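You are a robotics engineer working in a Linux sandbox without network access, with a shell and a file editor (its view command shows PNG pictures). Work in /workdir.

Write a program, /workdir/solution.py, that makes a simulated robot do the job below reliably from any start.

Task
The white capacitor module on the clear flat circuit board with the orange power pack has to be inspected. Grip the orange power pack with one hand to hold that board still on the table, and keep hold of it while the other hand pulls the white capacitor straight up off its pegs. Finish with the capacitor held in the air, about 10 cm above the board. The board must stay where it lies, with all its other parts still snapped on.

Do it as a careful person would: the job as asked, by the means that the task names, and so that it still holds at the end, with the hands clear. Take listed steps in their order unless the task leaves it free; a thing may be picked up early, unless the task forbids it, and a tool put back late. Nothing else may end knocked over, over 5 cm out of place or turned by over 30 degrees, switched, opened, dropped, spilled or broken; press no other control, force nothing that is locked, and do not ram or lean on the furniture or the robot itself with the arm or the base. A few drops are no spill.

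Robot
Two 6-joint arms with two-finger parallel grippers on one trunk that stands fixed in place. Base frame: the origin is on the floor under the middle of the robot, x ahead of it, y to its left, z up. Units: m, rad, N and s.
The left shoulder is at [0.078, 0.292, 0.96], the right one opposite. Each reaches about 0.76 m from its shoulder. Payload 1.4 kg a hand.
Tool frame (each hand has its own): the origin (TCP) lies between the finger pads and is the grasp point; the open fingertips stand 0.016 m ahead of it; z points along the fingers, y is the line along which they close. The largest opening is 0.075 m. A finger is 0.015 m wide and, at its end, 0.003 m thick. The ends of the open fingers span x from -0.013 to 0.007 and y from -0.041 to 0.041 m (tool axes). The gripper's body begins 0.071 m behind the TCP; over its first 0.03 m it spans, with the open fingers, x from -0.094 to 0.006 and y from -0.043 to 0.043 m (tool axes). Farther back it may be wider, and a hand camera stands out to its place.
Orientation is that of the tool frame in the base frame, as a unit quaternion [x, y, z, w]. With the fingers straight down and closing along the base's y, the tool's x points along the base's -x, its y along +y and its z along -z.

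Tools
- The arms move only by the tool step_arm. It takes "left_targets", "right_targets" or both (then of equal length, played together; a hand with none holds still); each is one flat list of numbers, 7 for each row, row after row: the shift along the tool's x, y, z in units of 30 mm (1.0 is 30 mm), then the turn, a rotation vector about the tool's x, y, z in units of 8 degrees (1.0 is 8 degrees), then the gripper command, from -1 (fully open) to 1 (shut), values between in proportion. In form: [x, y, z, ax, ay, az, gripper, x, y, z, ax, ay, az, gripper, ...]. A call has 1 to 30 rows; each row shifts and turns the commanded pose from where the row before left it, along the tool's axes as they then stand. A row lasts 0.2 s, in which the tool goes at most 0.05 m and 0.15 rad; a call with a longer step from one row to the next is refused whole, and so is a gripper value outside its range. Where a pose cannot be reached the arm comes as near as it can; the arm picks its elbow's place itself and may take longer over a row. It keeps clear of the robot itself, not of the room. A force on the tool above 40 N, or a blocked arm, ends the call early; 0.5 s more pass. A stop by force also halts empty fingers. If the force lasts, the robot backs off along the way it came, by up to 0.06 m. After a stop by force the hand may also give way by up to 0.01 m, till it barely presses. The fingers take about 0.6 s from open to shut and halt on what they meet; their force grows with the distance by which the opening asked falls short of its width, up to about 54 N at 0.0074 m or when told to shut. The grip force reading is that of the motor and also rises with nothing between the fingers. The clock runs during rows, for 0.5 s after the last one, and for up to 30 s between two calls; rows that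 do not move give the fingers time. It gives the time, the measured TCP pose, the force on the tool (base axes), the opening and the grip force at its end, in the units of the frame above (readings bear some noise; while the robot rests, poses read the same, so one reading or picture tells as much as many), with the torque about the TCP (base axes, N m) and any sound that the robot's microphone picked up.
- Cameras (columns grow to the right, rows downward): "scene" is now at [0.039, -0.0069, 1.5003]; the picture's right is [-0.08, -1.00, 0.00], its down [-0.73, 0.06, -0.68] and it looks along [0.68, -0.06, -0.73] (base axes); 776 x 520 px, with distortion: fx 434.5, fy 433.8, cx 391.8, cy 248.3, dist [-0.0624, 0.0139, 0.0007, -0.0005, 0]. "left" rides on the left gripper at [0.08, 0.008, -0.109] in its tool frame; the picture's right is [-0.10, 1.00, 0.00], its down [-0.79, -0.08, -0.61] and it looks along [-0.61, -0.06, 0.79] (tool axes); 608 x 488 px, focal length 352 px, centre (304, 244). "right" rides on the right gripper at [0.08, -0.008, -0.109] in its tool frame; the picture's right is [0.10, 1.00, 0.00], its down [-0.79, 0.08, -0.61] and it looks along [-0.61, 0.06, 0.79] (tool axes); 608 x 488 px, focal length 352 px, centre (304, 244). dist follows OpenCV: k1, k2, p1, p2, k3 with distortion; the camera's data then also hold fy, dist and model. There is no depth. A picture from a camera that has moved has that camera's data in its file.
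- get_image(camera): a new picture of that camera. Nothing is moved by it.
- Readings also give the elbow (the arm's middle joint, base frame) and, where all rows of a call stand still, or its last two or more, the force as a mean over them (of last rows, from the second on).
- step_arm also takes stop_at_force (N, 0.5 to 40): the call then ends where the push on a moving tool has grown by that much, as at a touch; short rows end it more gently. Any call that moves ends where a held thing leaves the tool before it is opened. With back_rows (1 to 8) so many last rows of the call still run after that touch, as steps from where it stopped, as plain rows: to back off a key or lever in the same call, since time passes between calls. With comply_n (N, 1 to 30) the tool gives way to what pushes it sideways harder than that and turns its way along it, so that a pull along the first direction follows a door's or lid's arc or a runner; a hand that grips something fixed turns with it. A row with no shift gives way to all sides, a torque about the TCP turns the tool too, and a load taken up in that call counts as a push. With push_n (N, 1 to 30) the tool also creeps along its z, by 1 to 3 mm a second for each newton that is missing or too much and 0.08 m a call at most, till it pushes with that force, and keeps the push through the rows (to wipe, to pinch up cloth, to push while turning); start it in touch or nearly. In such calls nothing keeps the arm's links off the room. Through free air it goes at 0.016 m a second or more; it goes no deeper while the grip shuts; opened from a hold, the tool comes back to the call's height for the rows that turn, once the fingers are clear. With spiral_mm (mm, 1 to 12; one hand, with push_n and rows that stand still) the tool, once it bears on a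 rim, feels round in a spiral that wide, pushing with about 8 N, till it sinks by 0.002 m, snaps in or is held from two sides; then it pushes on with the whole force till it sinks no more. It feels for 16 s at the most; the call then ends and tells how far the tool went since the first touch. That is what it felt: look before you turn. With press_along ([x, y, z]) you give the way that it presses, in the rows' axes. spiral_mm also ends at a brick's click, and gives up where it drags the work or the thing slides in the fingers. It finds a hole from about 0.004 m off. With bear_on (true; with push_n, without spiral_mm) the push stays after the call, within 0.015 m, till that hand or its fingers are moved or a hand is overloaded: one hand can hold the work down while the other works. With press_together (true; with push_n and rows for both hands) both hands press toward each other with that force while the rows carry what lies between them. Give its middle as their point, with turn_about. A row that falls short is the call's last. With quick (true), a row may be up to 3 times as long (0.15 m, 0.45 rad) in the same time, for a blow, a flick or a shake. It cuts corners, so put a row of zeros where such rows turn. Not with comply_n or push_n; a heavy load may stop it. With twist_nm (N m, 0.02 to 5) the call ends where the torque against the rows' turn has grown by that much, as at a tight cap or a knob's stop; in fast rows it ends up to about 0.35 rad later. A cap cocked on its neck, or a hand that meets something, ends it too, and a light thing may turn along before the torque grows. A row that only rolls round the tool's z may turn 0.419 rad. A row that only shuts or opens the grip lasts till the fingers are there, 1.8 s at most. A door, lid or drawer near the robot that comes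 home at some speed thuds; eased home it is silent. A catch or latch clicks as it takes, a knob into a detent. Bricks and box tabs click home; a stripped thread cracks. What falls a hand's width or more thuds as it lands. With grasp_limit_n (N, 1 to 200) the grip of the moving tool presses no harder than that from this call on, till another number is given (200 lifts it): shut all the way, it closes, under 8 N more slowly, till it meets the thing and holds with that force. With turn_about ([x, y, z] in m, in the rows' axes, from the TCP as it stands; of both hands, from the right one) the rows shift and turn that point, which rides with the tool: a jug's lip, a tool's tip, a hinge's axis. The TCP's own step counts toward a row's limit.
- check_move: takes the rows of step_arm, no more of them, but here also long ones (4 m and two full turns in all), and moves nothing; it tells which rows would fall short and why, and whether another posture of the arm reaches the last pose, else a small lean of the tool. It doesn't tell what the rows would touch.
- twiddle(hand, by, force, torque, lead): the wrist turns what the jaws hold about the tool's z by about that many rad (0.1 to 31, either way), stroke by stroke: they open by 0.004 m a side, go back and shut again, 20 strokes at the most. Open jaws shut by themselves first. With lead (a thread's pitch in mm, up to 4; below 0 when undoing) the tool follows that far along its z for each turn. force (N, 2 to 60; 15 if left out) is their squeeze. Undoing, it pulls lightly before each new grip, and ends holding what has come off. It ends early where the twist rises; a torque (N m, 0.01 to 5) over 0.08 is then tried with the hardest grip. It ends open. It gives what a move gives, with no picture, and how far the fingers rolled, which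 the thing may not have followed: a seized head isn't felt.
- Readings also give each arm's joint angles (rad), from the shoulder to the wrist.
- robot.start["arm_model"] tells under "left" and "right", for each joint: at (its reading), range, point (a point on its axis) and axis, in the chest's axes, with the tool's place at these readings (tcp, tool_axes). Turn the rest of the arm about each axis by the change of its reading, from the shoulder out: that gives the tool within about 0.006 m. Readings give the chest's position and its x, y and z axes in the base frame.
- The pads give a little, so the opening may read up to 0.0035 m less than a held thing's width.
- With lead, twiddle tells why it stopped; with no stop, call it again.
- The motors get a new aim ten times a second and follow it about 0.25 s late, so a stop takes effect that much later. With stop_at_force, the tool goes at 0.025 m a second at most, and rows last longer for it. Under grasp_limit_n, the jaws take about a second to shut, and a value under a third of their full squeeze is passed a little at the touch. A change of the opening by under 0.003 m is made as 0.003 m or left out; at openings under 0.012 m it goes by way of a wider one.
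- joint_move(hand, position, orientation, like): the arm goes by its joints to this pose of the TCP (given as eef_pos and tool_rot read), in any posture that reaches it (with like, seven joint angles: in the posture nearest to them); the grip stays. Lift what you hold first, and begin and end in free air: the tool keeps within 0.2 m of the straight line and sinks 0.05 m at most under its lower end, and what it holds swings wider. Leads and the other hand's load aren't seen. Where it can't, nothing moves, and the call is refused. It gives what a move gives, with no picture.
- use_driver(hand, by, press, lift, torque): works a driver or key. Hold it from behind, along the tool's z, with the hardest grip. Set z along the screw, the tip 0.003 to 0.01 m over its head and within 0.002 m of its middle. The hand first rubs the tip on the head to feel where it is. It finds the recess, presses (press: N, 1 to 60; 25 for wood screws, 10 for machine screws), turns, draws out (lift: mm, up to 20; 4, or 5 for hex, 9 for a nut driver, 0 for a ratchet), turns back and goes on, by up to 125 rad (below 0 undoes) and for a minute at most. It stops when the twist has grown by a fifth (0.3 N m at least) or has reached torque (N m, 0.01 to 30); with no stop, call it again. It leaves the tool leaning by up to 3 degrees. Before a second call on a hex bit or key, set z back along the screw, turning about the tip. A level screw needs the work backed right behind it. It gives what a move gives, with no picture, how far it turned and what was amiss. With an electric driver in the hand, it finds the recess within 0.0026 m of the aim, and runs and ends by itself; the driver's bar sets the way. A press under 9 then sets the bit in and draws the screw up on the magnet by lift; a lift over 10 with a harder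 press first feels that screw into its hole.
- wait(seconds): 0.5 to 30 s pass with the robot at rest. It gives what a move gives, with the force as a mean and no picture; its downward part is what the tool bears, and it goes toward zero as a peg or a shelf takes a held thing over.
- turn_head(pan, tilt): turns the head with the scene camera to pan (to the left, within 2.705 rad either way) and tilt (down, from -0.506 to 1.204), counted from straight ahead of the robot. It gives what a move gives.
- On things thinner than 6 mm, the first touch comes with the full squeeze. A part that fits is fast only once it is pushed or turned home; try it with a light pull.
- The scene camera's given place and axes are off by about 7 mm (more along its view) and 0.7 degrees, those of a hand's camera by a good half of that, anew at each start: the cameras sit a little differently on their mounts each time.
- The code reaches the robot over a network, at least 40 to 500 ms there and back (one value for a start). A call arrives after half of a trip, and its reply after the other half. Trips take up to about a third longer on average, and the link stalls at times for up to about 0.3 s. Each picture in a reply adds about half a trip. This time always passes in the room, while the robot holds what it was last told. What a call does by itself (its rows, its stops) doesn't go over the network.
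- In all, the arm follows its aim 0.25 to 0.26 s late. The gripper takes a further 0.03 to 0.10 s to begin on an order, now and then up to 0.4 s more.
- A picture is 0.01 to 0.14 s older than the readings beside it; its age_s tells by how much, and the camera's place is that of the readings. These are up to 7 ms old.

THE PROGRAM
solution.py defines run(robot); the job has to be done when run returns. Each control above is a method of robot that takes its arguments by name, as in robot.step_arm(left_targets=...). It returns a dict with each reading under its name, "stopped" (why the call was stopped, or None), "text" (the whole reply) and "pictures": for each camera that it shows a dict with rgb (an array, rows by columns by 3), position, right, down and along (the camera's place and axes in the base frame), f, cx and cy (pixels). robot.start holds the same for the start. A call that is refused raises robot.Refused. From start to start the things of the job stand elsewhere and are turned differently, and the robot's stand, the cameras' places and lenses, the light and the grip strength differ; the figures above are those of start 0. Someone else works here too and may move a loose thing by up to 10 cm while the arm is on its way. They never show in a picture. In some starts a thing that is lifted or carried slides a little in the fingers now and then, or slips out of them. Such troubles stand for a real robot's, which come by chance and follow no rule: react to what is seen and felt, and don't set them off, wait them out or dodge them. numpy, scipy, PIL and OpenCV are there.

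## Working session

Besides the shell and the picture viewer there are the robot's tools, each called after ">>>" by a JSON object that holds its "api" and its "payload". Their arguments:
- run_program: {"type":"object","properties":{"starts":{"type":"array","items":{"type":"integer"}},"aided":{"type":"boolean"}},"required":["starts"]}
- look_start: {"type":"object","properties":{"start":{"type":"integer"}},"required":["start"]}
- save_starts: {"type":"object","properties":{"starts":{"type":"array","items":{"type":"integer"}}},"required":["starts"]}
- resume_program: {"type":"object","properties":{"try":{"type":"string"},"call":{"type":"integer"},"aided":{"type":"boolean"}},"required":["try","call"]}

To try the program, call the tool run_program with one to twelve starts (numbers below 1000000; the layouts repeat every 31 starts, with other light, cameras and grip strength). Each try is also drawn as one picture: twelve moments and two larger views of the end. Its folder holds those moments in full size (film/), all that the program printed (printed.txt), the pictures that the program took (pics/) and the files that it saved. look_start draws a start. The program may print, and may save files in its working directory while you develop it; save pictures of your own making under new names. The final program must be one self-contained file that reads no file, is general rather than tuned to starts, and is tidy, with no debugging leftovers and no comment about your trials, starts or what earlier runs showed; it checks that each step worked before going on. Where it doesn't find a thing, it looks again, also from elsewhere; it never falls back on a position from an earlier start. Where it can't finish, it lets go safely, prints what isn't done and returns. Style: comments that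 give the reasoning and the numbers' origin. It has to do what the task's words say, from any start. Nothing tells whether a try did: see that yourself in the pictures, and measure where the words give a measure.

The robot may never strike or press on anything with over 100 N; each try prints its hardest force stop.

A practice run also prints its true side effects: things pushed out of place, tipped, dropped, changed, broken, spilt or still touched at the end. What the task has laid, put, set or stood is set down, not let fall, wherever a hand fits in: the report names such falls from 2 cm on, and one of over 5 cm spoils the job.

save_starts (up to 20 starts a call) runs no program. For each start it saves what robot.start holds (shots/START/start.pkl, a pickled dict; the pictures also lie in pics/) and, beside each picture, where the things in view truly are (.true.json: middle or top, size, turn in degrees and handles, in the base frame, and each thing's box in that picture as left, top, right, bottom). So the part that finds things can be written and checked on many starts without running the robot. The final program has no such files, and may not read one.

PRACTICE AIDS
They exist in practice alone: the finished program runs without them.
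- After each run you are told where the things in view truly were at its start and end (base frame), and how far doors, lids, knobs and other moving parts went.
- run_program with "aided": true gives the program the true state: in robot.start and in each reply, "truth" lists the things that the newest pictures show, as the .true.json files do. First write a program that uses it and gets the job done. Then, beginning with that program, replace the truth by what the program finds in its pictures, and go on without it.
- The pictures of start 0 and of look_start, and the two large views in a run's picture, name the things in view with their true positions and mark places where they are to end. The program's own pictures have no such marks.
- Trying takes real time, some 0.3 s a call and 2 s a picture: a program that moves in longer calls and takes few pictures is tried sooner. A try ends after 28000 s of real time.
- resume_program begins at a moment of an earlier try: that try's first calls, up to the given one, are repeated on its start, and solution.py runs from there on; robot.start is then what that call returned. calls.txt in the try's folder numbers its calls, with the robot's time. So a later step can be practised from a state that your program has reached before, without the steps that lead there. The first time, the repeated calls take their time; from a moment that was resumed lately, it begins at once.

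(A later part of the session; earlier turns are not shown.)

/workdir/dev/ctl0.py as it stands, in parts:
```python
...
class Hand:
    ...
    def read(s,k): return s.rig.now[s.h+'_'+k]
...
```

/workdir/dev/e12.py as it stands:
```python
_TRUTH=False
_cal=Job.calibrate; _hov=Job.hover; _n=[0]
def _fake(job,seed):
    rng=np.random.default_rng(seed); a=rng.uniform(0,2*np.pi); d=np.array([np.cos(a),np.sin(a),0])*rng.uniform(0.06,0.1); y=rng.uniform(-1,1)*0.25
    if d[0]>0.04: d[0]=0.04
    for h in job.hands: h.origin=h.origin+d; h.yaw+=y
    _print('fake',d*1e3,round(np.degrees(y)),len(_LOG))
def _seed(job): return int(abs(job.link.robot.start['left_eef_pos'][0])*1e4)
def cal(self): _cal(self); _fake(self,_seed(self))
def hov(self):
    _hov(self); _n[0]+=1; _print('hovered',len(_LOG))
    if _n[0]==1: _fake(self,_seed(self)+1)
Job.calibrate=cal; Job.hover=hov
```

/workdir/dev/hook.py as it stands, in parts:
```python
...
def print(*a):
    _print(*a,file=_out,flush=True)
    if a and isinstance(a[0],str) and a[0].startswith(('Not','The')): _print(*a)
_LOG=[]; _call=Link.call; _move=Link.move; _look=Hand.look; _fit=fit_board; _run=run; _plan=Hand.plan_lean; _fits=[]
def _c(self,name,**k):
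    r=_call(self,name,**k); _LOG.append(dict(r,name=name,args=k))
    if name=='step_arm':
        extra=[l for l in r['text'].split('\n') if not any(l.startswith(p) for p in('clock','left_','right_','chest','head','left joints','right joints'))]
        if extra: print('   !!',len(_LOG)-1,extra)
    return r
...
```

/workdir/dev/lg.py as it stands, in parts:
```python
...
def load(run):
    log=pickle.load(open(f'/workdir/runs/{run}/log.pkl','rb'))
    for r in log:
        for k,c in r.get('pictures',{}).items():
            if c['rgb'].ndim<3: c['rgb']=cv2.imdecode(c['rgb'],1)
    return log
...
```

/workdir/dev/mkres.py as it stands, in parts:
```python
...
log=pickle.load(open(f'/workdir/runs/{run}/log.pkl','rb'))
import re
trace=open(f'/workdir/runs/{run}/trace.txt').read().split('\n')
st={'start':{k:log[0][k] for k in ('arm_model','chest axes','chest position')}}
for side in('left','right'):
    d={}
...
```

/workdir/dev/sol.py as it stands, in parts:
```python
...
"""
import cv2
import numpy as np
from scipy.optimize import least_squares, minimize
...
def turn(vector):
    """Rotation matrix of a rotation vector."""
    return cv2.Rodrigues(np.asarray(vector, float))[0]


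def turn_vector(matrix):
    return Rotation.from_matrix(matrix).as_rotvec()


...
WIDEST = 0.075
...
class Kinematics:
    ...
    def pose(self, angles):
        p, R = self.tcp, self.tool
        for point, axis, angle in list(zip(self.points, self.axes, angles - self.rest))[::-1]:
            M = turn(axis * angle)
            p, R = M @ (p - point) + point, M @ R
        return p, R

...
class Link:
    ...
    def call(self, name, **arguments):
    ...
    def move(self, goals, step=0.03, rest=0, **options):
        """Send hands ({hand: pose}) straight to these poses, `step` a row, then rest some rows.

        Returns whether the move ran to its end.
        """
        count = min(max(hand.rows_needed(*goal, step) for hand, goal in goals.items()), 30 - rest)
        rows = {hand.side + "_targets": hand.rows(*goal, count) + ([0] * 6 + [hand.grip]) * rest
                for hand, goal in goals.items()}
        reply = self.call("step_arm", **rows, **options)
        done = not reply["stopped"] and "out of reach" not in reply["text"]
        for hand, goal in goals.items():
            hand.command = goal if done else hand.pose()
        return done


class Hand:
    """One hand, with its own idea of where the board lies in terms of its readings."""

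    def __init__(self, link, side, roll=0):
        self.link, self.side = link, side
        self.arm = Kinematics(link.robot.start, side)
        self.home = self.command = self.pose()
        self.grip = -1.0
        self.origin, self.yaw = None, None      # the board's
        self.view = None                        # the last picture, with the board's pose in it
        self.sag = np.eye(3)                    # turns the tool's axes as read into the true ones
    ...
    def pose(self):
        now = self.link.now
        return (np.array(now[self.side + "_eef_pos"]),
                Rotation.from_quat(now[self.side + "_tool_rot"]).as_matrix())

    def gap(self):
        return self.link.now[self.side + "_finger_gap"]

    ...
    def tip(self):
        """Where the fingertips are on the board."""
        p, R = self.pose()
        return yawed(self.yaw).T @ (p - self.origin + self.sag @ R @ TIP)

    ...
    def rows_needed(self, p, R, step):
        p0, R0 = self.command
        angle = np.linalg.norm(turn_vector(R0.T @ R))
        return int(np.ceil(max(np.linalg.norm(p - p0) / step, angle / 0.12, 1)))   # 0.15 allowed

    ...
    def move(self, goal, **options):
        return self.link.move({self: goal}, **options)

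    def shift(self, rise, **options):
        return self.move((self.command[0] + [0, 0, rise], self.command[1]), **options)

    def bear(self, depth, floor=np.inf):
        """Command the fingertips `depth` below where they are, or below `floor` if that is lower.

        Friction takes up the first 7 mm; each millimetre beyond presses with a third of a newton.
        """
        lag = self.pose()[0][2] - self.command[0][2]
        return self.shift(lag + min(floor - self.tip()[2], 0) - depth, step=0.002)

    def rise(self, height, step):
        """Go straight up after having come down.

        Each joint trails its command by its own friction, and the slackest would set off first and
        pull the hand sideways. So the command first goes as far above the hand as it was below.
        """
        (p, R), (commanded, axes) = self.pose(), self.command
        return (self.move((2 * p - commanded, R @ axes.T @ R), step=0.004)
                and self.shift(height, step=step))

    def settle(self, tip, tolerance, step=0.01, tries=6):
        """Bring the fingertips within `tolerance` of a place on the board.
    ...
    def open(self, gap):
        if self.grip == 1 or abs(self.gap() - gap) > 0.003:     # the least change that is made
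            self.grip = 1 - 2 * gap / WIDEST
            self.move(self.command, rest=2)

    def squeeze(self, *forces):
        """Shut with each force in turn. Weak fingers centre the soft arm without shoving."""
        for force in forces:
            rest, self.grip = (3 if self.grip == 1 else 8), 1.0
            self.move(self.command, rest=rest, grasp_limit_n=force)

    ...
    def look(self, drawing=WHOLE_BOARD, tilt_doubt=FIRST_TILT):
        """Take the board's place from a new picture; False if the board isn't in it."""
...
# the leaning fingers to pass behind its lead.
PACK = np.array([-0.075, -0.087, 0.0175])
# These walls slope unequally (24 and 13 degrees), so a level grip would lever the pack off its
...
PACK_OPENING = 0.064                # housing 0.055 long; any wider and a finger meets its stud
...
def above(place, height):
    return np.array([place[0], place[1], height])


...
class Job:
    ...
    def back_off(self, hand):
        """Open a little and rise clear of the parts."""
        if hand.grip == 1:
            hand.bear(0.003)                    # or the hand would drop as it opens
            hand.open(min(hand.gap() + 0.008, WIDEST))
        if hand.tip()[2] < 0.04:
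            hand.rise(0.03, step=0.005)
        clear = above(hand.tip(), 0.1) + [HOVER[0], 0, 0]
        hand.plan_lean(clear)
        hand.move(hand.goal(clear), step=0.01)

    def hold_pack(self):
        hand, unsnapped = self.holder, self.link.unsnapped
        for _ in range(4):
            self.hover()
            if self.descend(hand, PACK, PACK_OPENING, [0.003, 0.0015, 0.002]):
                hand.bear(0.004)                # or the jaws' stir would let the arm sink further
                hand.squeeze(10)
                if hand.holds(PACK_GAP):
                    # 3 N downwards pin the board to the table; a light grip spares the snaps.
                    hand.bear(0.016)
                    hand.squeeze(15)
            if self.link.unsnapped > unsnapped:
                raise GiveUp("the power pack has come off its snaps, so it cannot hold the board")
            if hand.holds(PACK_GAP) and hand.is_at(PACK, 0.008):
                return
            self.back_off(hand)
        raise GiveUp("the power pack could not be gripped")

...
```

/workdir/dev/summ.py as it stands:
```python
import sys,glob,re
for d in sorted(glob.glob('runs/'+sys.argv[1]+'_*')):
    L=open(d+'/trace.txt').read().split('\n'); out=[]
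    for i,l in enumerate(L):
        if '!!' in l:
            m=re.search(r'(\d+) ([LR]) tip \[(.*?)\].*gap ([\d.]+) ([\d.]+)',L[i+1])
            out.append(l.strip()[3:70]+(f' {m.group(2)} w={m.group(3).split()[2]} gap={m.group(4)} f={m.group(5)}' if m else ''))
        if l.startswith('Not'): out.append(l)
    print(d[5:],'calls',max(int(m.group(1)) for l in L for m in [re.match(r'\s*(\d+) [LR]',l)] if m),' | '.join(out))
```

>>> {"api": "resume_program", "payload": {"try": "045_start34", "call": 13}}

```text
start 34: the program ran to its end; ended at 28 s after 7 calls; force stops 0; side effects: none; picture: runs/046_start34/film.png
truly, at the start (base frame, m): power pack middle [0.508, -0.066, 0.816], turned 20.0 degrees; capacitor module middle [0.506, 0.142, 0.81], turned 20.0 degrees; tapped resistor middle [0.509, 0.054, 0.81], turned 20.0 degrees; upper medium link middle [0.552, 0.099, 0.817], turned 20.0 degrees; short link middle [0.556, 0.13, 0.81], turned 20.0 degrees; short link middle [0.523, 0.014, 0.817], turned 20.0 degrees; jack plug middle [0.491, -0.05, 0.835], turned 20.0 degrees; short link middle [0.548, 0.068, 0.81], turned 20.0 degrees; circuit board middle [0.54, 0.05, 0.804], turned 20.0 degrees; lower medium link middle [0.528, 0.001, 0.81], turned 20.0 degrees; lead middle [0.488, -0.085, 0.843]; short link middle [0.524, -0.03, 0.81], turned 20.0 degrees; tapped resistor middle [0.588, 0.082, 0.81], turned 20.0 degrees; short link middle [0.602, 0.043, 0.817], turned 20.0 degrees; tapped resistor middle [0.59, -0.006, 0.81], turned 20.0 degrees; short link middle [0.595, -0.019, 0.817], turned 20.0 degrees
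truly, at the end (base frame, m): power pack middle [0.508, -0.066, 0.816], turned 20.0 degrees; capacitor module middle [0.506, 0.142, 0.81], turned 20.0 degrees; upper medium link middle [0.552, 0.099, 0.817], turned 20.0 degrees; short link middle [0.556, 0.13, 0.81], turned 20.0 degrees; jack plug middle [0.491, -0.05, 0.835], turned 20.0 degrees; tapped resistor middle [0.509, 0.054, 0.81], turned 20.0 degrees; lead middle [0.488, -0.085, 0.843]; short link middle [0.548, 0.068, 0.81], turned 20.0 degrees; circuit board middle [0.54, 0.05, 0.804], turned 20.0 degrees; tapped resistor middle [0.588, 0.082, 0.81], turned 20.0 degrees; short link middle [0.523, 0.014, 0.817], turned 20.0 degrees; short link middle [0.524, -0.03, 0.81], turned 20.0 degrees; lower medium link middle [0.528, 0.001, 0.81], turned 20.0 degrees; short link middle [0.602, 0.043, 0.817], turned 20.0 degrees; main switch middle [0.554, -0.079, 0.824], slid to 0.0 (shut 0.0, open 0.006); slide switch module middle [0.557, -0.078, 0.817], turned 20.0 degrees
truly, parts that move: main switch slides from 0 (shut) to 6 (open) mm: 0 at the start, 0 to 0 on the way, 0 at the end
{'stopped': None, 'text': "right hand would fall short: row 1, 2, 3, 4, 5, 6 (row 1: the arm can't take that pose from this posture; short by 0.009 m and 0.0 rad; no clear posture reaches the last pose from here; it does with the tool turned by [0.087, -0.244, 0.035] rad about the base axes)", 'right hand would fall short': "row 1, 2, 3, 4, 5, 6 (row 1: the arm can't take that pose from this posture; short by 0.009 m and 0.0 rad; no clear posture reaches the last pose from here; it does with the tool turned by [0.087, -0.244, 0.035] rad about the base axes)"}
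{'stopped': None, 'text': 'every row is in reach', 'every row is in reach': ''}
['clock: 20.9'] [-0.1 -0.5  0.5]
after [-0.8 -0.8 -7. ] [-0.8 -0.2 -5.9] [-0.9 -0.4 -5. ]
```

```bash
cd /workdir; cut -c1-170 runs/046_start34/trace.txt; cat runs/046_start34/calls.txt | tail -8;  python3 - <<'E'
import pickle,numpy as np
log=pickle.load(open('runs/046_start34/log.pkl','rb'))
for r in log: print(r.get('name'), r.get('right_eef_pos'), r.get('right_joint angles'), r.get('cmd_right',[0])[0])
E
```

```text
2 R tip [-135.7  -37.9   92.7] lag [-1.2 -2.2 -6.9] rot [-0.1  5.9 -0.7] F [9.5 6.6 0.9] gap 75.0 0.0  t 22.2
3 R tip [-134.6  -36.5  122.6] lag [-0.8 -0.8 -7. ] rot [ 0.3  5.2 -0.6] F [-1.9 -1.5 -1.8] gap 75.0 0.1  t 24.2
4 R tip [-134.5  -36.    93.7] lag [-0.8 -0.2 -5.9] rot [ 0.2  5.3 -0.8] F [6.8 4.9 1.1] gap 75.0 0.2  t 26.1
5 R tip [-134.5  -36.1  124.6] lag [-0.9 -0.4 -5. ] rot [ 0.2  4.9 -0.7] F [-3.8 -3.8 -2.7] gap 75.0 0.0  t 28.1
13 19.4 s step_arm
14 19.7 s check_move
15 19.9 s check_move
16 20.9 s joint_move
17 22.2 s step_arm
18 24.2 s step_arm
19 26.1 s step_arm
20 28.1 s step_arm
None [0.5062, -0.0204, 0.9074] [0.597, 1.147, 0.0, 0.34, 1.368, 1.752, 0.244] 0
joint_move [0.5061, -0.0209, 0.9079] [0.597, 1.155, 0.0, 0.319, 1.382, 1.752, 0.244] 0
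step_arm [0.425, -0.0226, 0.9105] [0.691, 0.702, 0.0, 1.143, 1.061, 1.772, 0.335] [ 0.4262 -0.0204  0.9174]
step_arm [0.4254, -0.0212, 0.9404] [0.693, 0.691, 0.0, 1.042, 1.157, 1.772, 0.337] [ 0.4262 -0.0204  0.9474]
step_arm [0.4254, -0.0206, 0.9115] [0.693, 0.693, 0.0, 1.154, 1.047, 1.772, 0.339] [ 0.4262 -0.0204  0.9174]
step_arm [0.4253, -0.0208, 0.9424] [0.693, 0.689, 0.0, 1.037, 1.162, 1.772, 0.339] [ 0.4262 -0.0204  0.9474]
```

```bash
cd /workdir/dev; python3 - <<'E'
s=open('sol.py').read()
def rep(a,b):
    global s
    assert s.count(a)==1,(s.count(a),a)
    s=s.replace(a,b)
def between(a,b,new):
    global s
    i=s.index(a); j=s.index(b,i)
    s=s[:i]+new+s[j:]
rep('import cv2\nimport numpy','import re\n\nimport cv2\nimport numpy')
between('        count = min(max(hand.rows_needed','\n\nclass Hand','''        def targets(moving, resting):
            return {hand.side + "_targets": hand.row(*goal, count) * moving + hand.still() * resting
                    for hand, goal in goals.items()}
''')
open('/tmp/x.py','w').write(s)
E
grep -n "def rows" -A10 sol.py | head -30
```

```text
596:    def rows_needed(self, p, R, step):
597-        p0, R0 = self.command
598-        angle = np.linalg.norm(turn_vector(R0.T @ R))
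599-        return int(np.ceil(max(np.linalg.norm(p - p0) / step, angle / 0.12, 1)))   # 0.15 allowed
600-
601:    def rows(self, p, R, count):
602-        p0, R0 = self.command
603-        twist, rows = turn_vector(R0.T @ R) / count, []
604-        for _ in range(count):
605-            rows += [*(R0.T @ (p - p0) / count / 0.03), *(np.degrees(twist) / 8), self.grip]
606-            R0 = R0 @ turn(twist)
607-        return [float(number) for number in rows]
608-
609-    def move(self, goal, **options):
610-        return self.link.move({self: goal}, **options)
611-
```

```bash
cd /workdir/dev; python3 - <<'E'
s=open('sol.py').read()
def rep(a,b):
    global s
    assert s.count(a)==1,(s.count(a),a)
    s=s.replace(a,b)
def between(a,b,new):
    global s
    i=s.index(a); j=s.index(b,i)
    s=s[:i]+new+s[j:]
rep('import cv2\nimport numpy','import re\n\nimport cv2\nimport numpy')
between('        count = min(max(hand.rows_needed','\n\nclass Hand','''        def targets(paths):
            return {hand.side + "_targets": hand.rows(path) for hand, path in paths.items()}

        count = min(max(hand.rows_needed(*goal, step) for hand, goal in goals.items()), 30 - rest)
        paths = {hand: hand.path(*goal, count) for hand, goal in goals.items()}
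        # Every gentle push rests on knowing the commanded pose, and a row out of reach would leave
        # it unknown. So the move ends before such a row.
        verdict = self.call("check_move", **targets(paths))["text"]
        end = min(map(int, re.findall(r"fall short: row (\\d+)", verdict)), default=count + 1)
        rest = max(rest, 1) if end == 1 else rest
        paths = {hand: path[:end] + [path[end - 1]] * rest for hand, path in paths.items()}
        reply = self.call("step_arm", **targets(paths), **options)
        stopped = reply["stopped"] or "out of reach" in reply["text"]
        for hand, path in paths.items():
            hand.command = hand.pose() if stopped else path[-1]
        return end > count and not stopped
''')
between('    def rows(self, p, R, count):','    def move(self, goal','''    def path(self, p, R, count):
        """The poses on the straight way from the present command to this pose, ends included."""
        p0, R0 = self.command
        twist = turn_vector(R0.T @ R)
        return [(p0 + k * (p - p0), R0 @ turn(k * twist)) for k in np.linspace(0, 1, count + 1)]

    def rows(self, path):
        """A path as step_arm takes it: steps along the tool's axes, of 30 mm and 8 degrees."""
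        rows = []
        for (p, R), (q, S) in zip(path, path[1:]):
            rows += [*(R.T @ (q - p) / 0.03), *(np.degrees(turn_vector(R.T @ S)) / 8), self.grip]
        return [float(number) for number in rows]

''')
open('sol.py','w').write(s)
h=open('hook.py').read()
h=h.replace("    r=_call(self,name,**k); _LOG.append(dict(r,name=name,args=k))\n","    r=_call(self,name,**k); _LOG.append(dict(r,name=name,args=k))\n    if name=='check_move' and 'short' in r['text']: print('   ??',r['text'][:150])\n")
open('hook.py','w').write(h)
E
cat > e14.py <<'E'
_TRUTH=False
def exp(job):
    h=job.holder; L=job.link; rng=np.random.default_rng(SEED)
    for k in range(N):
        place=PACK+rng.uniform(-1,1,3)*[0.001,0.0007,0.001]+[0,0,DW*1e-3]
        if k:
            h.settle(above(place,0.05),[0.012,0.006,0.012],step=0.005,tries=3)
            h.move(h.goal(above(place,0.032)),step=0.005)
            h.settle(above(place,0.032),[0.006,0.003,0.006],step=0.005,tries=3)
            if k%3==0: h.look(tilt_doubt=0.01)
        ok=h.settle(place,[0.003,0.0015,0.002],step=0.004,tries=8)
        out=[int(ok),h.tip()*1e3,round((h.pose()[0]-h.command[0])[2]*1e3)]
        def note(n): out.append(f'{n}{L.unsnapped} {h.gap()*1e3:.1f} '+' '.join(f'{x*1e3:.1f}' for x in h.tip()[[0,2]]))
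        relax(h); note('r')
        h.squeeze(10); note('s')
        h.bear(0.016); h.squeeze(15); note('b')
        _print(k,*out)
        if L.unsnapped: break
        h.bear(0.003); h.open(min(h.gap()+0.008,WIDEST)); h.rise(0.03,0.005); h.open(PACK_OPENING)
        if L.unsnapped: _print('popped on release'); break
E
cd ..; python3 dev/mkres.py 031_start81 12 <(echo "SEED=1;N=10;DW=0
def relax(h): h.bear(0.001)"; cat dev/e14.py)
```

```text
(no output)
```

>>> {"api": "resume_program", "payload": {"try": "031_start81", "call": 12}}

```text
start 81: the program ran to its end; ended at 291 s after 257 calls; force stops 0; side effects: none; picture: runs/047_start81/film.png
truly, at the start (base frame, m): power pack middle [0.508, -0.016, 0.816], turned 20.0 degrees; capacitor module middle [0.506, 0.192, 0.81], turned 20.0 degrees; lead middle [0.488, -0.035, 0.843]; jack plug middle [0.491, 0.0, 0.835], turned 20.0 degrees; tapped resistor middle [0.509, 0.104, 0.81], turned 20.0 degrees; main switch middle [0.554, -0.029, 0.824], slid to 0.0 (shut 0.0, open 0.006); short link middle [0.524, 0.02, 0.81], turned 20.0 degrees; slide switch module middle [0.557, -0.028, 0.817], turned 20.0 degrees; short link middle [0.523, 0.064, 0.817], turned 20.0 degrees; upper medium link middle [0.552, 0.149, 0.817], turned 20.0 degrees; lower medium link middle [0.528, 0.051, 0.81], turned 20.0 degrees; short link middle [0.548, 0.118, 0.81], turned 20.0 degrees; circuit board middle [0.54, 0.1, 0.804], turned 20.0 degrees; short link middle [0.556, 0.18, 0.81], turned 20.0 degrees; tapped resistor middle [0.588, 0.132, 0.81], turned 20.0 degrees; short link middle [0.595, 0.031, 0.817], turned 20.0 degrees
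truly, at the end (base frame, m): power pack middle [0.51, -0.018, 0.816], turned 21.0 degrees; capacitor module middle [0.506, 0.19, 0.81], turned 21.0 degrees; jack plug middle [0.492, -0.002, 0.835], turned 21.0 degrees; lead middle [0.49, -0.037, 0.843]; short link middle [0.526, 0.018, 0.81], turned 21.0 degrees; main switch middle [0.556, -0.031, 0.824], slid to 0.0 (shut 0.0, open 0.006); slide switch module middle [0.559, -0.03, 0.817], turned 21.0 degrees; lower medium link middle [0.529, 0.049, 0.81], turned 21.0 degrees; short link middle [0.524, 0.062, 0.817], turned 21.0 degrees; short link middle [0.597, 0.029, 0.817], turned 21.0 degrees; upper medium link middle [0.552, 0.147, 0.817], turned 21.0 degrees; short link middle [0.556, 0.179, 0.81], turned 21.0 degrees; tapped resistor middle [0.592, 0.043, 0.81], turned 21.0 degrees; tapped resistor middle [0.51, 0.102, 0.81], turned 21.0 degrees; fuse module middle [0.611, -0.01, 0.81], turned 21.0 degrees; circuit board middle [0.541, 0.098, 0.804], turned 21.0 degrees
truly, parts that move: main switch slides from 0 (shut) to 6 (open) mm: 0 at the start, 0 to 0 on the way, 0 at the end
0 1 [-74.9 -86.2  15.8] 0 r0 64.0 -74.7 15.8 s0 53.5 -74.6 15.0 b0 53.5 -74.8 14.0
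1 1 [-73.7 -87.1  18.2] 6 r0 61.5 -74.1 19.6 s0 48.3 -73.3 19.2 b0 48.3 -72.7 18.7
2 1 [-74.6 -87.   16.6] 2 r0 64.3 -75.5 15.4 s0 53.5 -76.0 15.4 b0 53.2 -75.7 14.4
3 1 [-74.9 -86.3  18.8] 9 r0 61.2 -76.4 20.7 s0 47.8 -76.4 20.7 b0 47.5 -76.5 19.9
4 1 [-75.8 -86.9  15.8] 5 r0 64.5 -76.2 15.9 s0 48.8 -75.5 18.3 b0 48.8 -75.4 17.8
5 1 [-75.9 -87.6  16.6] -2 r0 63.8 -75.4 13.9 s0 54.5 -75.6 13.8 b0 54.5 -75.5 12.8
6 1 [-75.8 -86.8  18.3] 9 r0 62.5 -76.7 21.3 s0 46.5 -75.9 21.7 b0 46.5 -75.7 21.2
7 1 [-76.  -86.8  17.2] -7 r0 63.5 -75.4 13.1 s0 54.0 -74.4 14.7 b0 54.0 -74.3 13.5
8 1 [-74.8 -86.8  16.8] 7 r0 62.0 -74.0 20.1 s0 46.5 -73.5 21.6 b0 46.5 -73.1 20.8
9 1 [-75.8 -87.7  17.8] 2 r0 63.5 -75.9 17.8 s0 48.0 -74.8 19.6 b0 48.0 -74.4 18.8
```

```bash
cd /workdir/dev; python3 - <<'E'
s=open('sol.py').read()
def rep(a,b):
    global s
    assert s.count(a)==1,(s.count(a),a)
    s=s.replace(a,b)
def between(a,b,new):
    global s
    i=s.index(a); j=s.index(b,i)
    s=s[:i]+new+s[j:]
between('    def bear(self','    def rise(self','''    def lag(self):
        """How far the hand stands above its command."""
        return self.pose()[0][2] - self.command[0][2]

    def relax(self):
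        """Take out all but 2 mm of the lag: moving jaws shake the joints loose from their friction."""
        self.shift(self.lag() - np.clip(self.lag(), -0.002, 0.002), step=0.002)

    def bear(self, depth, floor=np.inf):
        """Command the fingertips `depth` below where they are, or below `floor` if that is lower.

        Friction takes up the first 7 mm; each millimetre beyond presses with a third of a newton.
        """
        self.shift(self.lag() + min(floor - self.tip()[2], 0) - depth, step=0.002)

''')
rep("            hand.bear(0.003)                    # or the hand would drop as it opens\n","            hand.relax()\n")
rep("                hand.bear(0.004)                # or the jaws' stir would let the arm sink further\n","                hand.relax()\n")
open('sol.py','w').write(s)
E
sed -i 's/h.bear(0.003); h.open(min/h.relax(); h.open(min/; s/h.rise(0.03,0.005); h.open(PACK_OPENING)/h.rise(0.03,0.005); h.open(WIDEST); h.open(PACK_OPENING)/' e14.py; cd ..; grep -n "R look" runs/031_start76/trace.txt runs/031_start66/trace.txt | cut -c1-60; python3 dev/mkres.py 031_start76 12 <(echo "SEED=2;N=12;DW=0
def relax(h): h.relax()"; cat dev/e14.py); sed -n 9,14p runs/031_start76/calls.txt
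```

```text
runs/031_start76/trace.txt:9:   6 R look True [(39, 0.83)] c
runs/031_start76/trace.txt:14:   9 R look True [(35, 0.76)] 
runs/031_start76/trace.txt:17:   12 R look True [(24, 0.52),
runs/031_start66/trace.txt:9:   6 R look True [(0, 0.0), (37
runs/031_start66/trace.txt:14:   9 R look True [(33, 0.72)] 
runs/031_start66/trace.txt:17:   12 R look True [(22, 0.48),
9 12.1 s get_image
10 14.0 s step_arm
11 16.1 s step_arm
12 16.3 s get_image
13 19.8 s step_arm
14 21.1 s step_arm
```

>>> {"api": "resume_program", "payload": {"try": "031_start76", "call": 12}}

```text
start 76: the program ran to its end; ended at 339 s after 339 calls; force stops 0; side effects: none; picture: runs/048_start76/film.png
truly, at the start (base frame, m): power pack middle [0.508, -0.116, 0.816], turned 20.0 degrees; capacitor module middle [0.506, 0.092, 0.81], turned 20.0 degrees; lead middle [0.488, -0.135, 0.843]; jack plug middle [0.491, -0.1, 0.835], turned 20.0 degrees; tapped resistor middle [0.509, 0.004, 0.81], turned 20.0 degrees; short link middle [0.524, -0.08, 0.81], turned 20.0 degrees; upper medium link middle [0.552, 0.049, 0.817], turned 20.0 degrees; main switch middle [0.554, -0.129, 0.824], slid to 0.0 (shut 0.0, open 0.006); short link middle [0.556, 0.08, 0.81], turned 20.0 degrees; short link middle [0.523, -0.036, 0.817], turned 20.0 degrees; lower medium link middle [0.528, -0.049, 0.81], turned 20.0 degrees; slide switch module middle [0.557, -0.128, 0.817], turned 20.0 degrees; short link middle [0.548, 0.018, 0.81], turned 20.0 degrees; circuit board middle [0.54, 0.0, 0.804], turned 20.0 degrees; tapped resistor middle [0.588, 0.032, 0.81], turned 20.0 degrees; short link middle [0.595, -0.069, 0.817], turned 20.0 degrees
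truly, at the end (base frame, m): power pack middle [0.51, -0.116, 0.816], turned 20.0 degrees; capacitor module middle [0.507, 0.092, 0.81], turned 20.0 degrees; jack plug middle [0.492, -0.1, 0.835], turned 20.0 degrees; lead middle [0.489, -0.135, 0.843]; short link middle [0.526, -0.08, 0.81], turned 20.0 degrees; main switch middle [0.555, -0.129, 0.824], slid to 0.0 (shut 0.0, open 0.006); slide switch module middle [0.558, -0.128, 0.817], turned 20.0 degrees; lower medium link middle [0.529, -0.049, 0.81], turned 20.0 degrees; short link middle [0.524, -0.036, 0.817], turned 20.0 degrees; short link middle [0.596, -0.069, 0.817], turned 20.0 degrees; upper medium link middle [0.553, 0.049, 0.817], turned 20.0 degrees; short link middle [0.556, 0.08, 0.81], turned 20.0 degrees; tapped resistor middle [0.591, -0.056, 0.81], turned 20.0 degrees; tapped resistor middle [0.51, 0.004, 0.81], turned 20.0 degrees; fuse module middle [0.611, -0.108, 0.81], turned 20.0 degrees; circuit board middle [0.541, 0.0, 0.804], turned 20.0 degrees
truly, parts that move: main switch slides from 0 (shut) to 6 (open) mm: 0 at the start, 0 to 0 on the way, 0 at the end
0 1 [-75.4 -87.1  18.4] 7 r0 64.0 -77.2 18.7 s0 47.7 -76.7 20.2 b0 47.4 -76.4 19.2
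1 1 [-76.4 -86.7  16.1] 3 r0 62.9 -77.1 16.0 s0 49.6 -76.3 17.3 b0 49.2 -76.0 16.5
2 1 [-75.9 -87.7  16.8] 6 r0 62.9 -77.3 16.9 s0 49.6 -77.2 16.9 b0 49.2 -76.8 16.2
3 1 [-77.  -87.2  15. ] 0 r0 62.9 -77.0 15.2 s0 53.3 -76.4 16.1 b0 53.3 -76.2 15.2
4 1 [-76.4 -87.1  16.2] 5 r0 62.9 -76.6 16.1 s0 49.6 -76.6 17.1 b0 49.6 -76.0 16.4
5 1 [-76.1 -87.   16.2] -3 r0 62.9 -76.0 16.1 s0 53.3 -76.4 15.7 b0 53.3 -75.9 14.5
6 1 [-74.1 -87.   17.9] 5 r0 62.9 -74.3 17.8 s0 49.6 -75.8 17.4 b0 49.2 -75.8 16.3
7 1 [-74.8 -86.4  16.8] 6 r0 62.9 -74.9 16.9 s0 49.6 -75.9 17.4 b0 49.2 -75.5 16.7
8 1 [-74.8 -86.3  16.8] 6 r0 64.4 -76.2 16.8 s0 49.6 -77.3 17.1 b0 49.6 -76.9 16.2
9 1 [-75.2 -87.2  15. ] 5 r0 64.4 -76.5 15.0 s0 53.6 -76.1 15.2 b0 53.3 -75.7 14.5
10 1 [-75.2 -86.   18.4] 6 r0 62.9 -75.5 18.6 s0 48.5 -76.1 18.7 b0 48.5 -76.0 17.9
11 0 [-75.  -86.7  15.1] -7 r0 62.9 -74.4 14.9 s0 54.4 -74.3 13.9 b0 54.4 -74.1 12.5
```

```bash
cd /workdir; sed -i 's/PACK = np.array(\[-0.075, -0.087, 0.0175\])/PACK = np.array([-0.075, -0.087, 0.018])/' dev/sol.py; grep -n "^PACK =" dev/sol.py; awk 'length>100{print FNR": "$0}' dev/sol.py; cat dev/sol.py dev/hook.py dev/e12.py > solution.py
```

```text
726:PACK = np.array([-0.075, -0.087, 0.018])
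635:         """Take out all but 2 mm of the lag: moving jaws shake the joints loose from their friction."""
```

>>> {"api": "run_program", "payload": {"starts": [32,34,35,36]}}

```text
start 32: the program ran to its end; ended at 77 s after 83 calls; force stops 0; side effects: none; picture: runs/049_start32/film.png
truly, at the start (base frame, m): power pack middle [0.508, -0.016, 0.816], turned 20.0 degrees; capacitor module middle [0.506, 0.192, 0.81], turned 20.0 degrees; tapped resistor middle [0.509, 0.104, 0.81], turned 20.0 degrees; upper medium link middle [0.552, 0.149, 0.817], turned 20.0 degrees; short link middle [0.556, 0.18, 0.81], turned 20.0 degrees; short link middle [0.548, 0.118, 0.81], turned 20.0 degrees; short link middle [0.523, 0.064, 0.817], turned 20.0 degrees; circuit board middle [0.54, 0.1, 0.804], turned 20.0 degrees; jack plug middle [0.491, 0.0, 0.835], turned 20.0 degrees; lower medium link middle [0.528, 0.051, 0.81], turned 20.0 degrees; tapped resistor middle [0.588, 0.132, 0.81], turned 20.0 degrees; short link middle [0.524, 0.02, 0.81], turned 20.0 degrees; lead middle [0.488, -0.035, 0.843]; short link middle [0.602, 0.093, 0.817], turned 20.0 degrees; tapped resistor middle [0.59, 0.044, 0.81], turned 20.0 degrees; short link middle [0.595, 0.031, 0.817], turned 20.0 degrees
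truly, at the end (base frame, m): power pack middle [0.509, -0.016, 0.816], turned 20.0 degrees; capacitor module middle [0.509, 0.191, 0.914], turned 21.0 degrees; lead middle [0.488, -0.035, 0.843]; jack plug middle [0.491, 0.0, 0.835], turned 20.0 degrees; main switch middle [0.554, -0.029, 0.824], slid to 0.0 (shut 0.0, open 0.006); short link middle [0.525, 0.02, 0.81], turned 20.0 degrees; slide switch module middle [0.557, -0.028, 0.817], turned 20.0 degrees; lower medium link middle [0.528, 0.051, 0.81], turned 20.0 degrees; short link middle [0.523, 0.064, 0.817], turned 20.0 degrees; upper medium link middle [0.552, 0.149, 0.817], turned 20.0 degrees; short link middle [0.556, 0.18, 0.81], turned 20.0 degrees; short link middle [0.549, 0.118, 0.81], turned 20.0 degrees; tapped resistor middle [0.509, 0.104, 0.81], turned 20.0 degrees; short link middle [0.595, 0.031, 0.817], turned 20.0 degrees; tapped resistor middle [0.59, 0.044, 0.81], turned 20.0 degrees; tapped resistor middle [0.588, 0.132, 0.81], turned 20.0 degrees
truly, parts that move: main switch slides from 0 (shut) to 6 (open) mm: 0 at the start, 0 to 0 on the way, 0 at the end
fake [40.  22.5  0. ] 8 6
hovered 14
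fake [ 0.1 66.2  0. ] 1 14
hovered 26
The capacitor is held 10 cm above the board.

start 34: the program ran to its end; ended at 98 s after 88 calls; force stops 0; side effects: none; picture: runs/049_start34/film.png
truly, at the start (base frame, m): power pack middle [0.508, -0.066, 0.816], turned 20.0 degrees; capacitor module middle [0.506, 0.142, 0.81], turned 20.0 degrees; tapped resistor middle [0.509, 0.054, 0.81], turned 20.0 degrees; upper medium link middle [0.552, 0.099, 0.817], turned 20.0 degrees; short link middle [0.556, 0.13, 0.81], turned 20.0 degrees; short link middle [0.523, 0.014, 0.817], turned 20.0 degrees; jack plug middle [0.491, -0.05, 0.835], turned 20.0 degrees; short link middle [0.548, 0.068, 0.81], turned 20.0 degrees; circuit board middle [0.54, 0.05, 0.804], turned 20.0 degrees; lower medium link middle [0.528, 0.001, 0.81], turned 20.0 degrees; lead middle [0.488, -0.085, 0.843]; short link middle [0.524, -0.03, 0.81], turned 20.0 degrees; tapped resistor middle [0.588, 0.082, 0.81], turned 20.0 degrees; short link middle [0.602, 0.043, 0.817], turned 20.0 degrees; tapped resistor middle [0.59, -0.006, 0.81], turned 20.0 degrees; short link middle [0.595, -0.019, 0.817], turned 20.0 degrees
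truly, at the end (base frame, m): power pack middle [0.509, -0.066, 0.816], turned 20.0 degrees; capacitor module middle [0.509, 0.142, 0.912], turned 20.0 degrees; lead middle [0.488, -0.085, 0.843]; jack plug middle [0.491, -0.05, 0.835], turned 20.0 degrees; main switch middle [0.555, -0.079, 0.824], slid to 0.0 (shut 0.0, open 0.006); short link middle [0.525, -0.03, 0.81], turned 20.0 degrees; slide switch module middle [0.557, -0.078, 0.817], turned 20.0 degrees; lower medium link middle [0.529, 0.001, 0.81], turned 20.0 degrees; short link middle [0.524, 0.014, 0.817], turned 20.0 degrees; upper medium link middle [0.552, 0.099, 0.817], turned 20.0 degrees; short link middle [0.556, 0.13, 0.81], turned 20.0 degrees; short link middle [0.549, 0.068, 0.81], turned 20.0 degrees; tapped resistor middle [0.509, 0.054, 0.81], turned 20.0 degrees; short link middle [0.596, -0.019, 0.817], turned 20.0 degrees; tapped resistor middle [0.588, 0.082, 0.81], turned 20.0 degrees; tapped resistor middle [0.591, -0.006, 0.81], turned 20.0 degrees
truly, parts that move: main switch slides from 0 (shut) to 6 (open) mm: 0 at the start, 0 to 0 on the way, 0 at the end
fake [ 40.  -35.6   0. ] 4 9
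hovered 17
fake [40.  79.7  0. ] -1 17
hovered 29
The capacitor is held 10 cm above the board.

start 35: the program ran to its end; ended at 85 s after 93 calls; force stops 0; side effects: none; picture: runs/049_start35/film.png
truly, at the start (base frame, m): power pack middle [0.508, -0.116, 0.816], turned 20.0 degrees; capacitor module middle [0.506, 0.092, 0.81], turned 20.0 degrees; tapped resistor middle [0.509, 0.004, 0.81], turned 20.0 degrees; short link middle [0.556, 0.08, 0.81], turned 20.0 degrees; upper medium link middle [0.552, 0.049, 0.817], turned 20.0 degrees; short link middle [0.548, 0.018, 0.81], turned 20.0 degrees; short link middle [0.523, -0.036, 0.817], turned 20.0 degrees; circuit board middle [0.54, 0.0, 0.804], turned 20.0 degrees; jack plug middle [0.491, -0.1, 0.835], turned 20.0 degrees; lower medium link middle [0.528, -0.049, 0.81], turned 20.0 degrees; tapped resistor middle [0.588, 0.032, 0.81], turned 20.0 degrees; short link middle [0.524, -0.08, 0.81], turned 20.0 degrees; lead middle [0.488, -0.135, 0.843]; short link middle [0.602, -0.007, 0.817], turned 20.0 degrees; tapped resistor middle [0.59, -0.056, 0.81], turned 20.0 degrees; short link middle [0.595, -0.069, 0.817], turned 20.0 degrees
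truly, at the end (base frame, m): power pack middle [0.509, -0.116, 0.816], turned 20.0 degrees; capacitor module middle [0.507, 0.092, 0.911], turned 20.0 degrees; lead middle [0.488, -0.135, 0.843]; jack plug middle [0.491, -0.1, 0.835], turned 20.0 degrees; main switch middle [0.555, -0.129, 0.824], slid to 0.0 (shut 0.0, open 0.006); short link middle [0.525, -0.08, 0.81], turned 20.0 degrees; slide switch module middle [0.557, -0.128, 0.817], turned 20.0 degrees; upper medium link middle [0.552, 0.049, 0.817], turned 20.0 degrees; short link middle [0.556, 0.08, 0.81], turned 20.0 degrees; lower medium link middle [0.529, -0.049, 0.81], turned 20.0 degrees; short link middle [0.524, -0.036, 0.817], turned 20.0 degrees; short link middle [0.549, 0.018, 0.81], turned 20.0 degrees; tapped resistor middle [0.509, 0.004, 0.81], turned 20.0 degrees; short link middle [0.596, -0.069, 0.817], turned 20.0 degrees; tapped resistor middle [0.588, 0.033, 0.81], turned 20.0 degrees; circuit board middle [0.541, 0.0, 0.804], turned 20.0 degrees
truly, parts that move: main switch slides from 0 (shut) to 6 (open) mm: 0 at the start, 0 to 0 on the way, 0 at the end
fake [40. 82.  0.] 5 9
hovered 17
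fake [-68.6  24.9   0. ] 8 17
hovered 26
The capacitor is held 10 cm above the board.

start 36: the program ran to its end; ended at 85 s after 86 calls; force stops 0; side effects: none; picture: runs/049_start36/film.png
truly, at the start (base frame, m): power pack middle [0.508, -0.016, 0.816], turned 20.0 degrees; capacitor module middle [0.506, 0.192, 0.81], turned 20.0 degrees; tapped resistor middle [0.509, 0.104, 0.81], turned 20.0 degrees; jack plug middle [0.491, 0.0, 0.835], turned 20.0 degrees; short link middle [0.523, 0.064, 0.817], turned 20.0 degrees; lead middle [0.488, -0.035, 0.843]; upper medium link middle [0.552, 0.149, 0.817], turned 20.0 degrees; short link middle [0.548, 0.118, 0.81], turned 20.0 degrees; lower medium link middle [0.528, 0.051, 0.81], turned 20.0 degrees; circuit board middle [0.54, 0.1, 0.804], turned 20.0 degrees; short link middle [0.556, 0.18, 0.81], turned 20.0 degrees; short link middle [0.524, 0.02, 0.81], turned 20.0 degrees; tapped resistor middle [0.588, 0.132, 0.81], turned 20.0 degrees; short link middle [0.602, 0.093, 0.817], turned 20.0 degrees; main switch middle [0.554, -0.029, 0.824], slid to 0.0 (shut 0.0, open 0.006); slide switch module middle [0.557, -0.028, 0.817], turned 20.0 degrees
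truly, at the end (base frame, m): power pack middle [0.509, -0.015, 0.816], turned 20.0 degrees; capacitor module middle [0.511, 0.191, 0.914], turned 20.0 degrees; lead middle [0.488, -0.034, 0.843]; jack plug middle [0.491, 0.001, 0.835], turned 20.0 degrees; main switch middle [0.555, -0.028, 0.824], slid to 0.0 (shut 0.0, open 0.006); short link middle [0.525, 0.021, 0.81], turned 20.0 degrees; slide switch module middle [0.557, -0.027, 0.817], turned 20.0 degrees; upper medium link middle [0.553, 0.15, 0.817], turned 20.0 degrees; short link middle [0.557, 0.181, 0.81], turned 20.0 degrees; lower medium link middle [0.529, 0.052, 0.81], turned 20.0 degrees; short link middle [0.524, 0.065, 0.817], turned 20.0 degrees; short link middle [0.549, 0.119, 0.81], turned 20.0 degrees; tapped resistor middle [0.51, 0.105, 0.81], turned 20.0 degrees; tapped resistor middle [0.589, 0.133, 0.81], turned 20.0 degrees; short link middle [0.596, 0.032, 0.817], turned 20.0 degrees; circuit board middle [0.541, 0.101, 0.804], turned 20.0 degrees
truly, parts that move: main switch slides from 0 (shut) to 6 (open) mm: 0 at the start, 0 to 0 on the way, 0 at the end
fake [40.   8.4  0. ] -1 6
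hovered 14
fake [ 40.  -63.2   0. ] 2 14
hovered 23
The capacitor is held 10 cm above the board.
```

```bash
cd /workdir; python3 dev/summ.py 049 | cut -c1-250; grep -h '??' runs/049*/trace.txt | cut -c1-170; grep -h "out of reach" runs/049*/trace.txt | head; for s in 32 34 35 36; do grep -E "^[0-9]+ R" runs/049_start$s/trace.txt | grep -B2 -A1 -m1 -E "gap (4[5-9]|5[0-7])\.[0-9] " | cut -c1-140; echo; done
```

```text
049_start32 calls 83 66 ['heard: pop'] L w=11.7 gap=21.0 f=55.4
049_start34 calls 88 71 ['heard: pop'] L w=13.2 gap=21.2 f=50.5
049_start35 calls 93 70 ['heard: pop'] L w=10. gap=21.1 f=48.2
049_start36 calls 86 63 ['heard: pop'] L w=4.3 gap=22.1 f=4.4
   ?? right hand would fall short: row 7, 8, 9 (row 7: the arm can't take that pose from this posture; short by 0.008 m and 0.0 rad; no clear posture reache
   ?? right hand would fall short: row 6, 7, 8, 9, 10, 11, 12 (row 6: the arm can't take that pose from this posture; short by 0.01 m and 0.0 rad; no clear 
   ?? left hand would fall short: row 3 (row 3: the arm would meet the other arm; short by 0.01 m and 0.017 rad; another posture of the arm reaches the last
35 R tip [-73.8 -87.4  18.1] lag [0.2 1.9 6.8] rot [-0.1 -0.2  0.1] F [-2.6 -0.9  1. ] gap 64.1 0.1  t 33.7
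37 R tip [-74.4 -87.1  19.2] lag [-0.4  2.   3.1] rot [-0.2  0.   0.2] F [-5.4 -4.6 -0.4] gap 64.1 0.0  t 34.9
39 R tip [-73.3 -86.9  17.2] lag [0.6 2.6 1.1] rot [-0.2  0.1  0.1] F [-6.1 -4.9  0.1] gap 49.3 14.1  t 38.5
41 R tip [-73.  -87.4  16.5] lag [ 1.   2.2 15.3] rot [-0.1 -0.1  0.1] F [5.3 4.1 5.9] gap 49.3 14.3  t 40.8

40 R tip [-75.1 -87.5  16.2] lag [1.  2.4 6.4] rot [-0.2  0.5 -0.2] F [-1.3 -0.7  1. ] gap 64.0 0.0  t 43.8
42 R tip [-76.4 -87.5  16.3] lag [-0.2  1.9  2.1] rot [-0.1  0.7 -0.2] F [-5.8 -2.6 -0.8] gap 64.0 0.1  t 45.4
44 R tip [-76.3 -87.9  17.1] lag [0.1 1.7 2.9] rot [-0.3  0.9 -0.1] F [-4.4 -1.7 -0.3] gap 49.2 12.5  t 49.2
46 R tip [-76.  -88.3  16.5] lag [ 0.4  1.4 15.4] rot [-0.4  0.8 -0.1] F [2.6 4.1 6.5] gap 49.2 11.8  t 51.6

35 R tip [-75.  -87.2  16.4] lag [0.9 1.  5.8] rot [-0.3  0.4  0.1] F [-0.2 -0.1  1.5] gap 64.0 0.1  t 34.3
37 R tip [-75.2 -87.3  16.6] lag [0.8 0.8 2.2] rot [-0.2  0.5  0.1] F [-1.7 -1.3  0. ] gap 64.0 0.0  t 35.4
39 R tip [-74.6 -87.5  17.7] lag [1.4 0.8 3.3] rot [-0.3  0.4  0.1] F [2.8 1.3 1.8] gap 49.5 7.3  t 38.8
41 R tip [-74.8 -87.7  17. ] lag [ 1.3  0.6 15.3] rot [-0.2  0.2  0.1] F [6.4 3.3 7.3] gap 49.5 7.0  t 40.9

38 R tip [-75.3 -87.5  18.1] lag [-1.2 -0.8 -0.7] rot [-0.1  0.  -0.2] F [-4.7 -3.4 -0.7] gap 64.0 0.0  t 37.0
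40 R tip [-75.3 -87.5  18.1] lag [-1.2 -0.8 -0.7] rot [-0.1  0.  -0.2] F [-4.6 -4.1 -0.4] gap 64.0 0.1  t 37.9
42 R tip [-74.2 -87.5  20.2] lag [-0.2 -0.4  1.4] rot [-0.4  0.2 -0.2] F [-3.7 -3.5 -0.7] gap 48.1 11.6  t 41.5
44 R tip [-74.2 -87.7  19.6] lag [-0.1 -0.6 15.4] rot [-0.4  0.1 -0.2] F [3.8 3.1 7.2] gap 48.1 11.6  t 43.8
```

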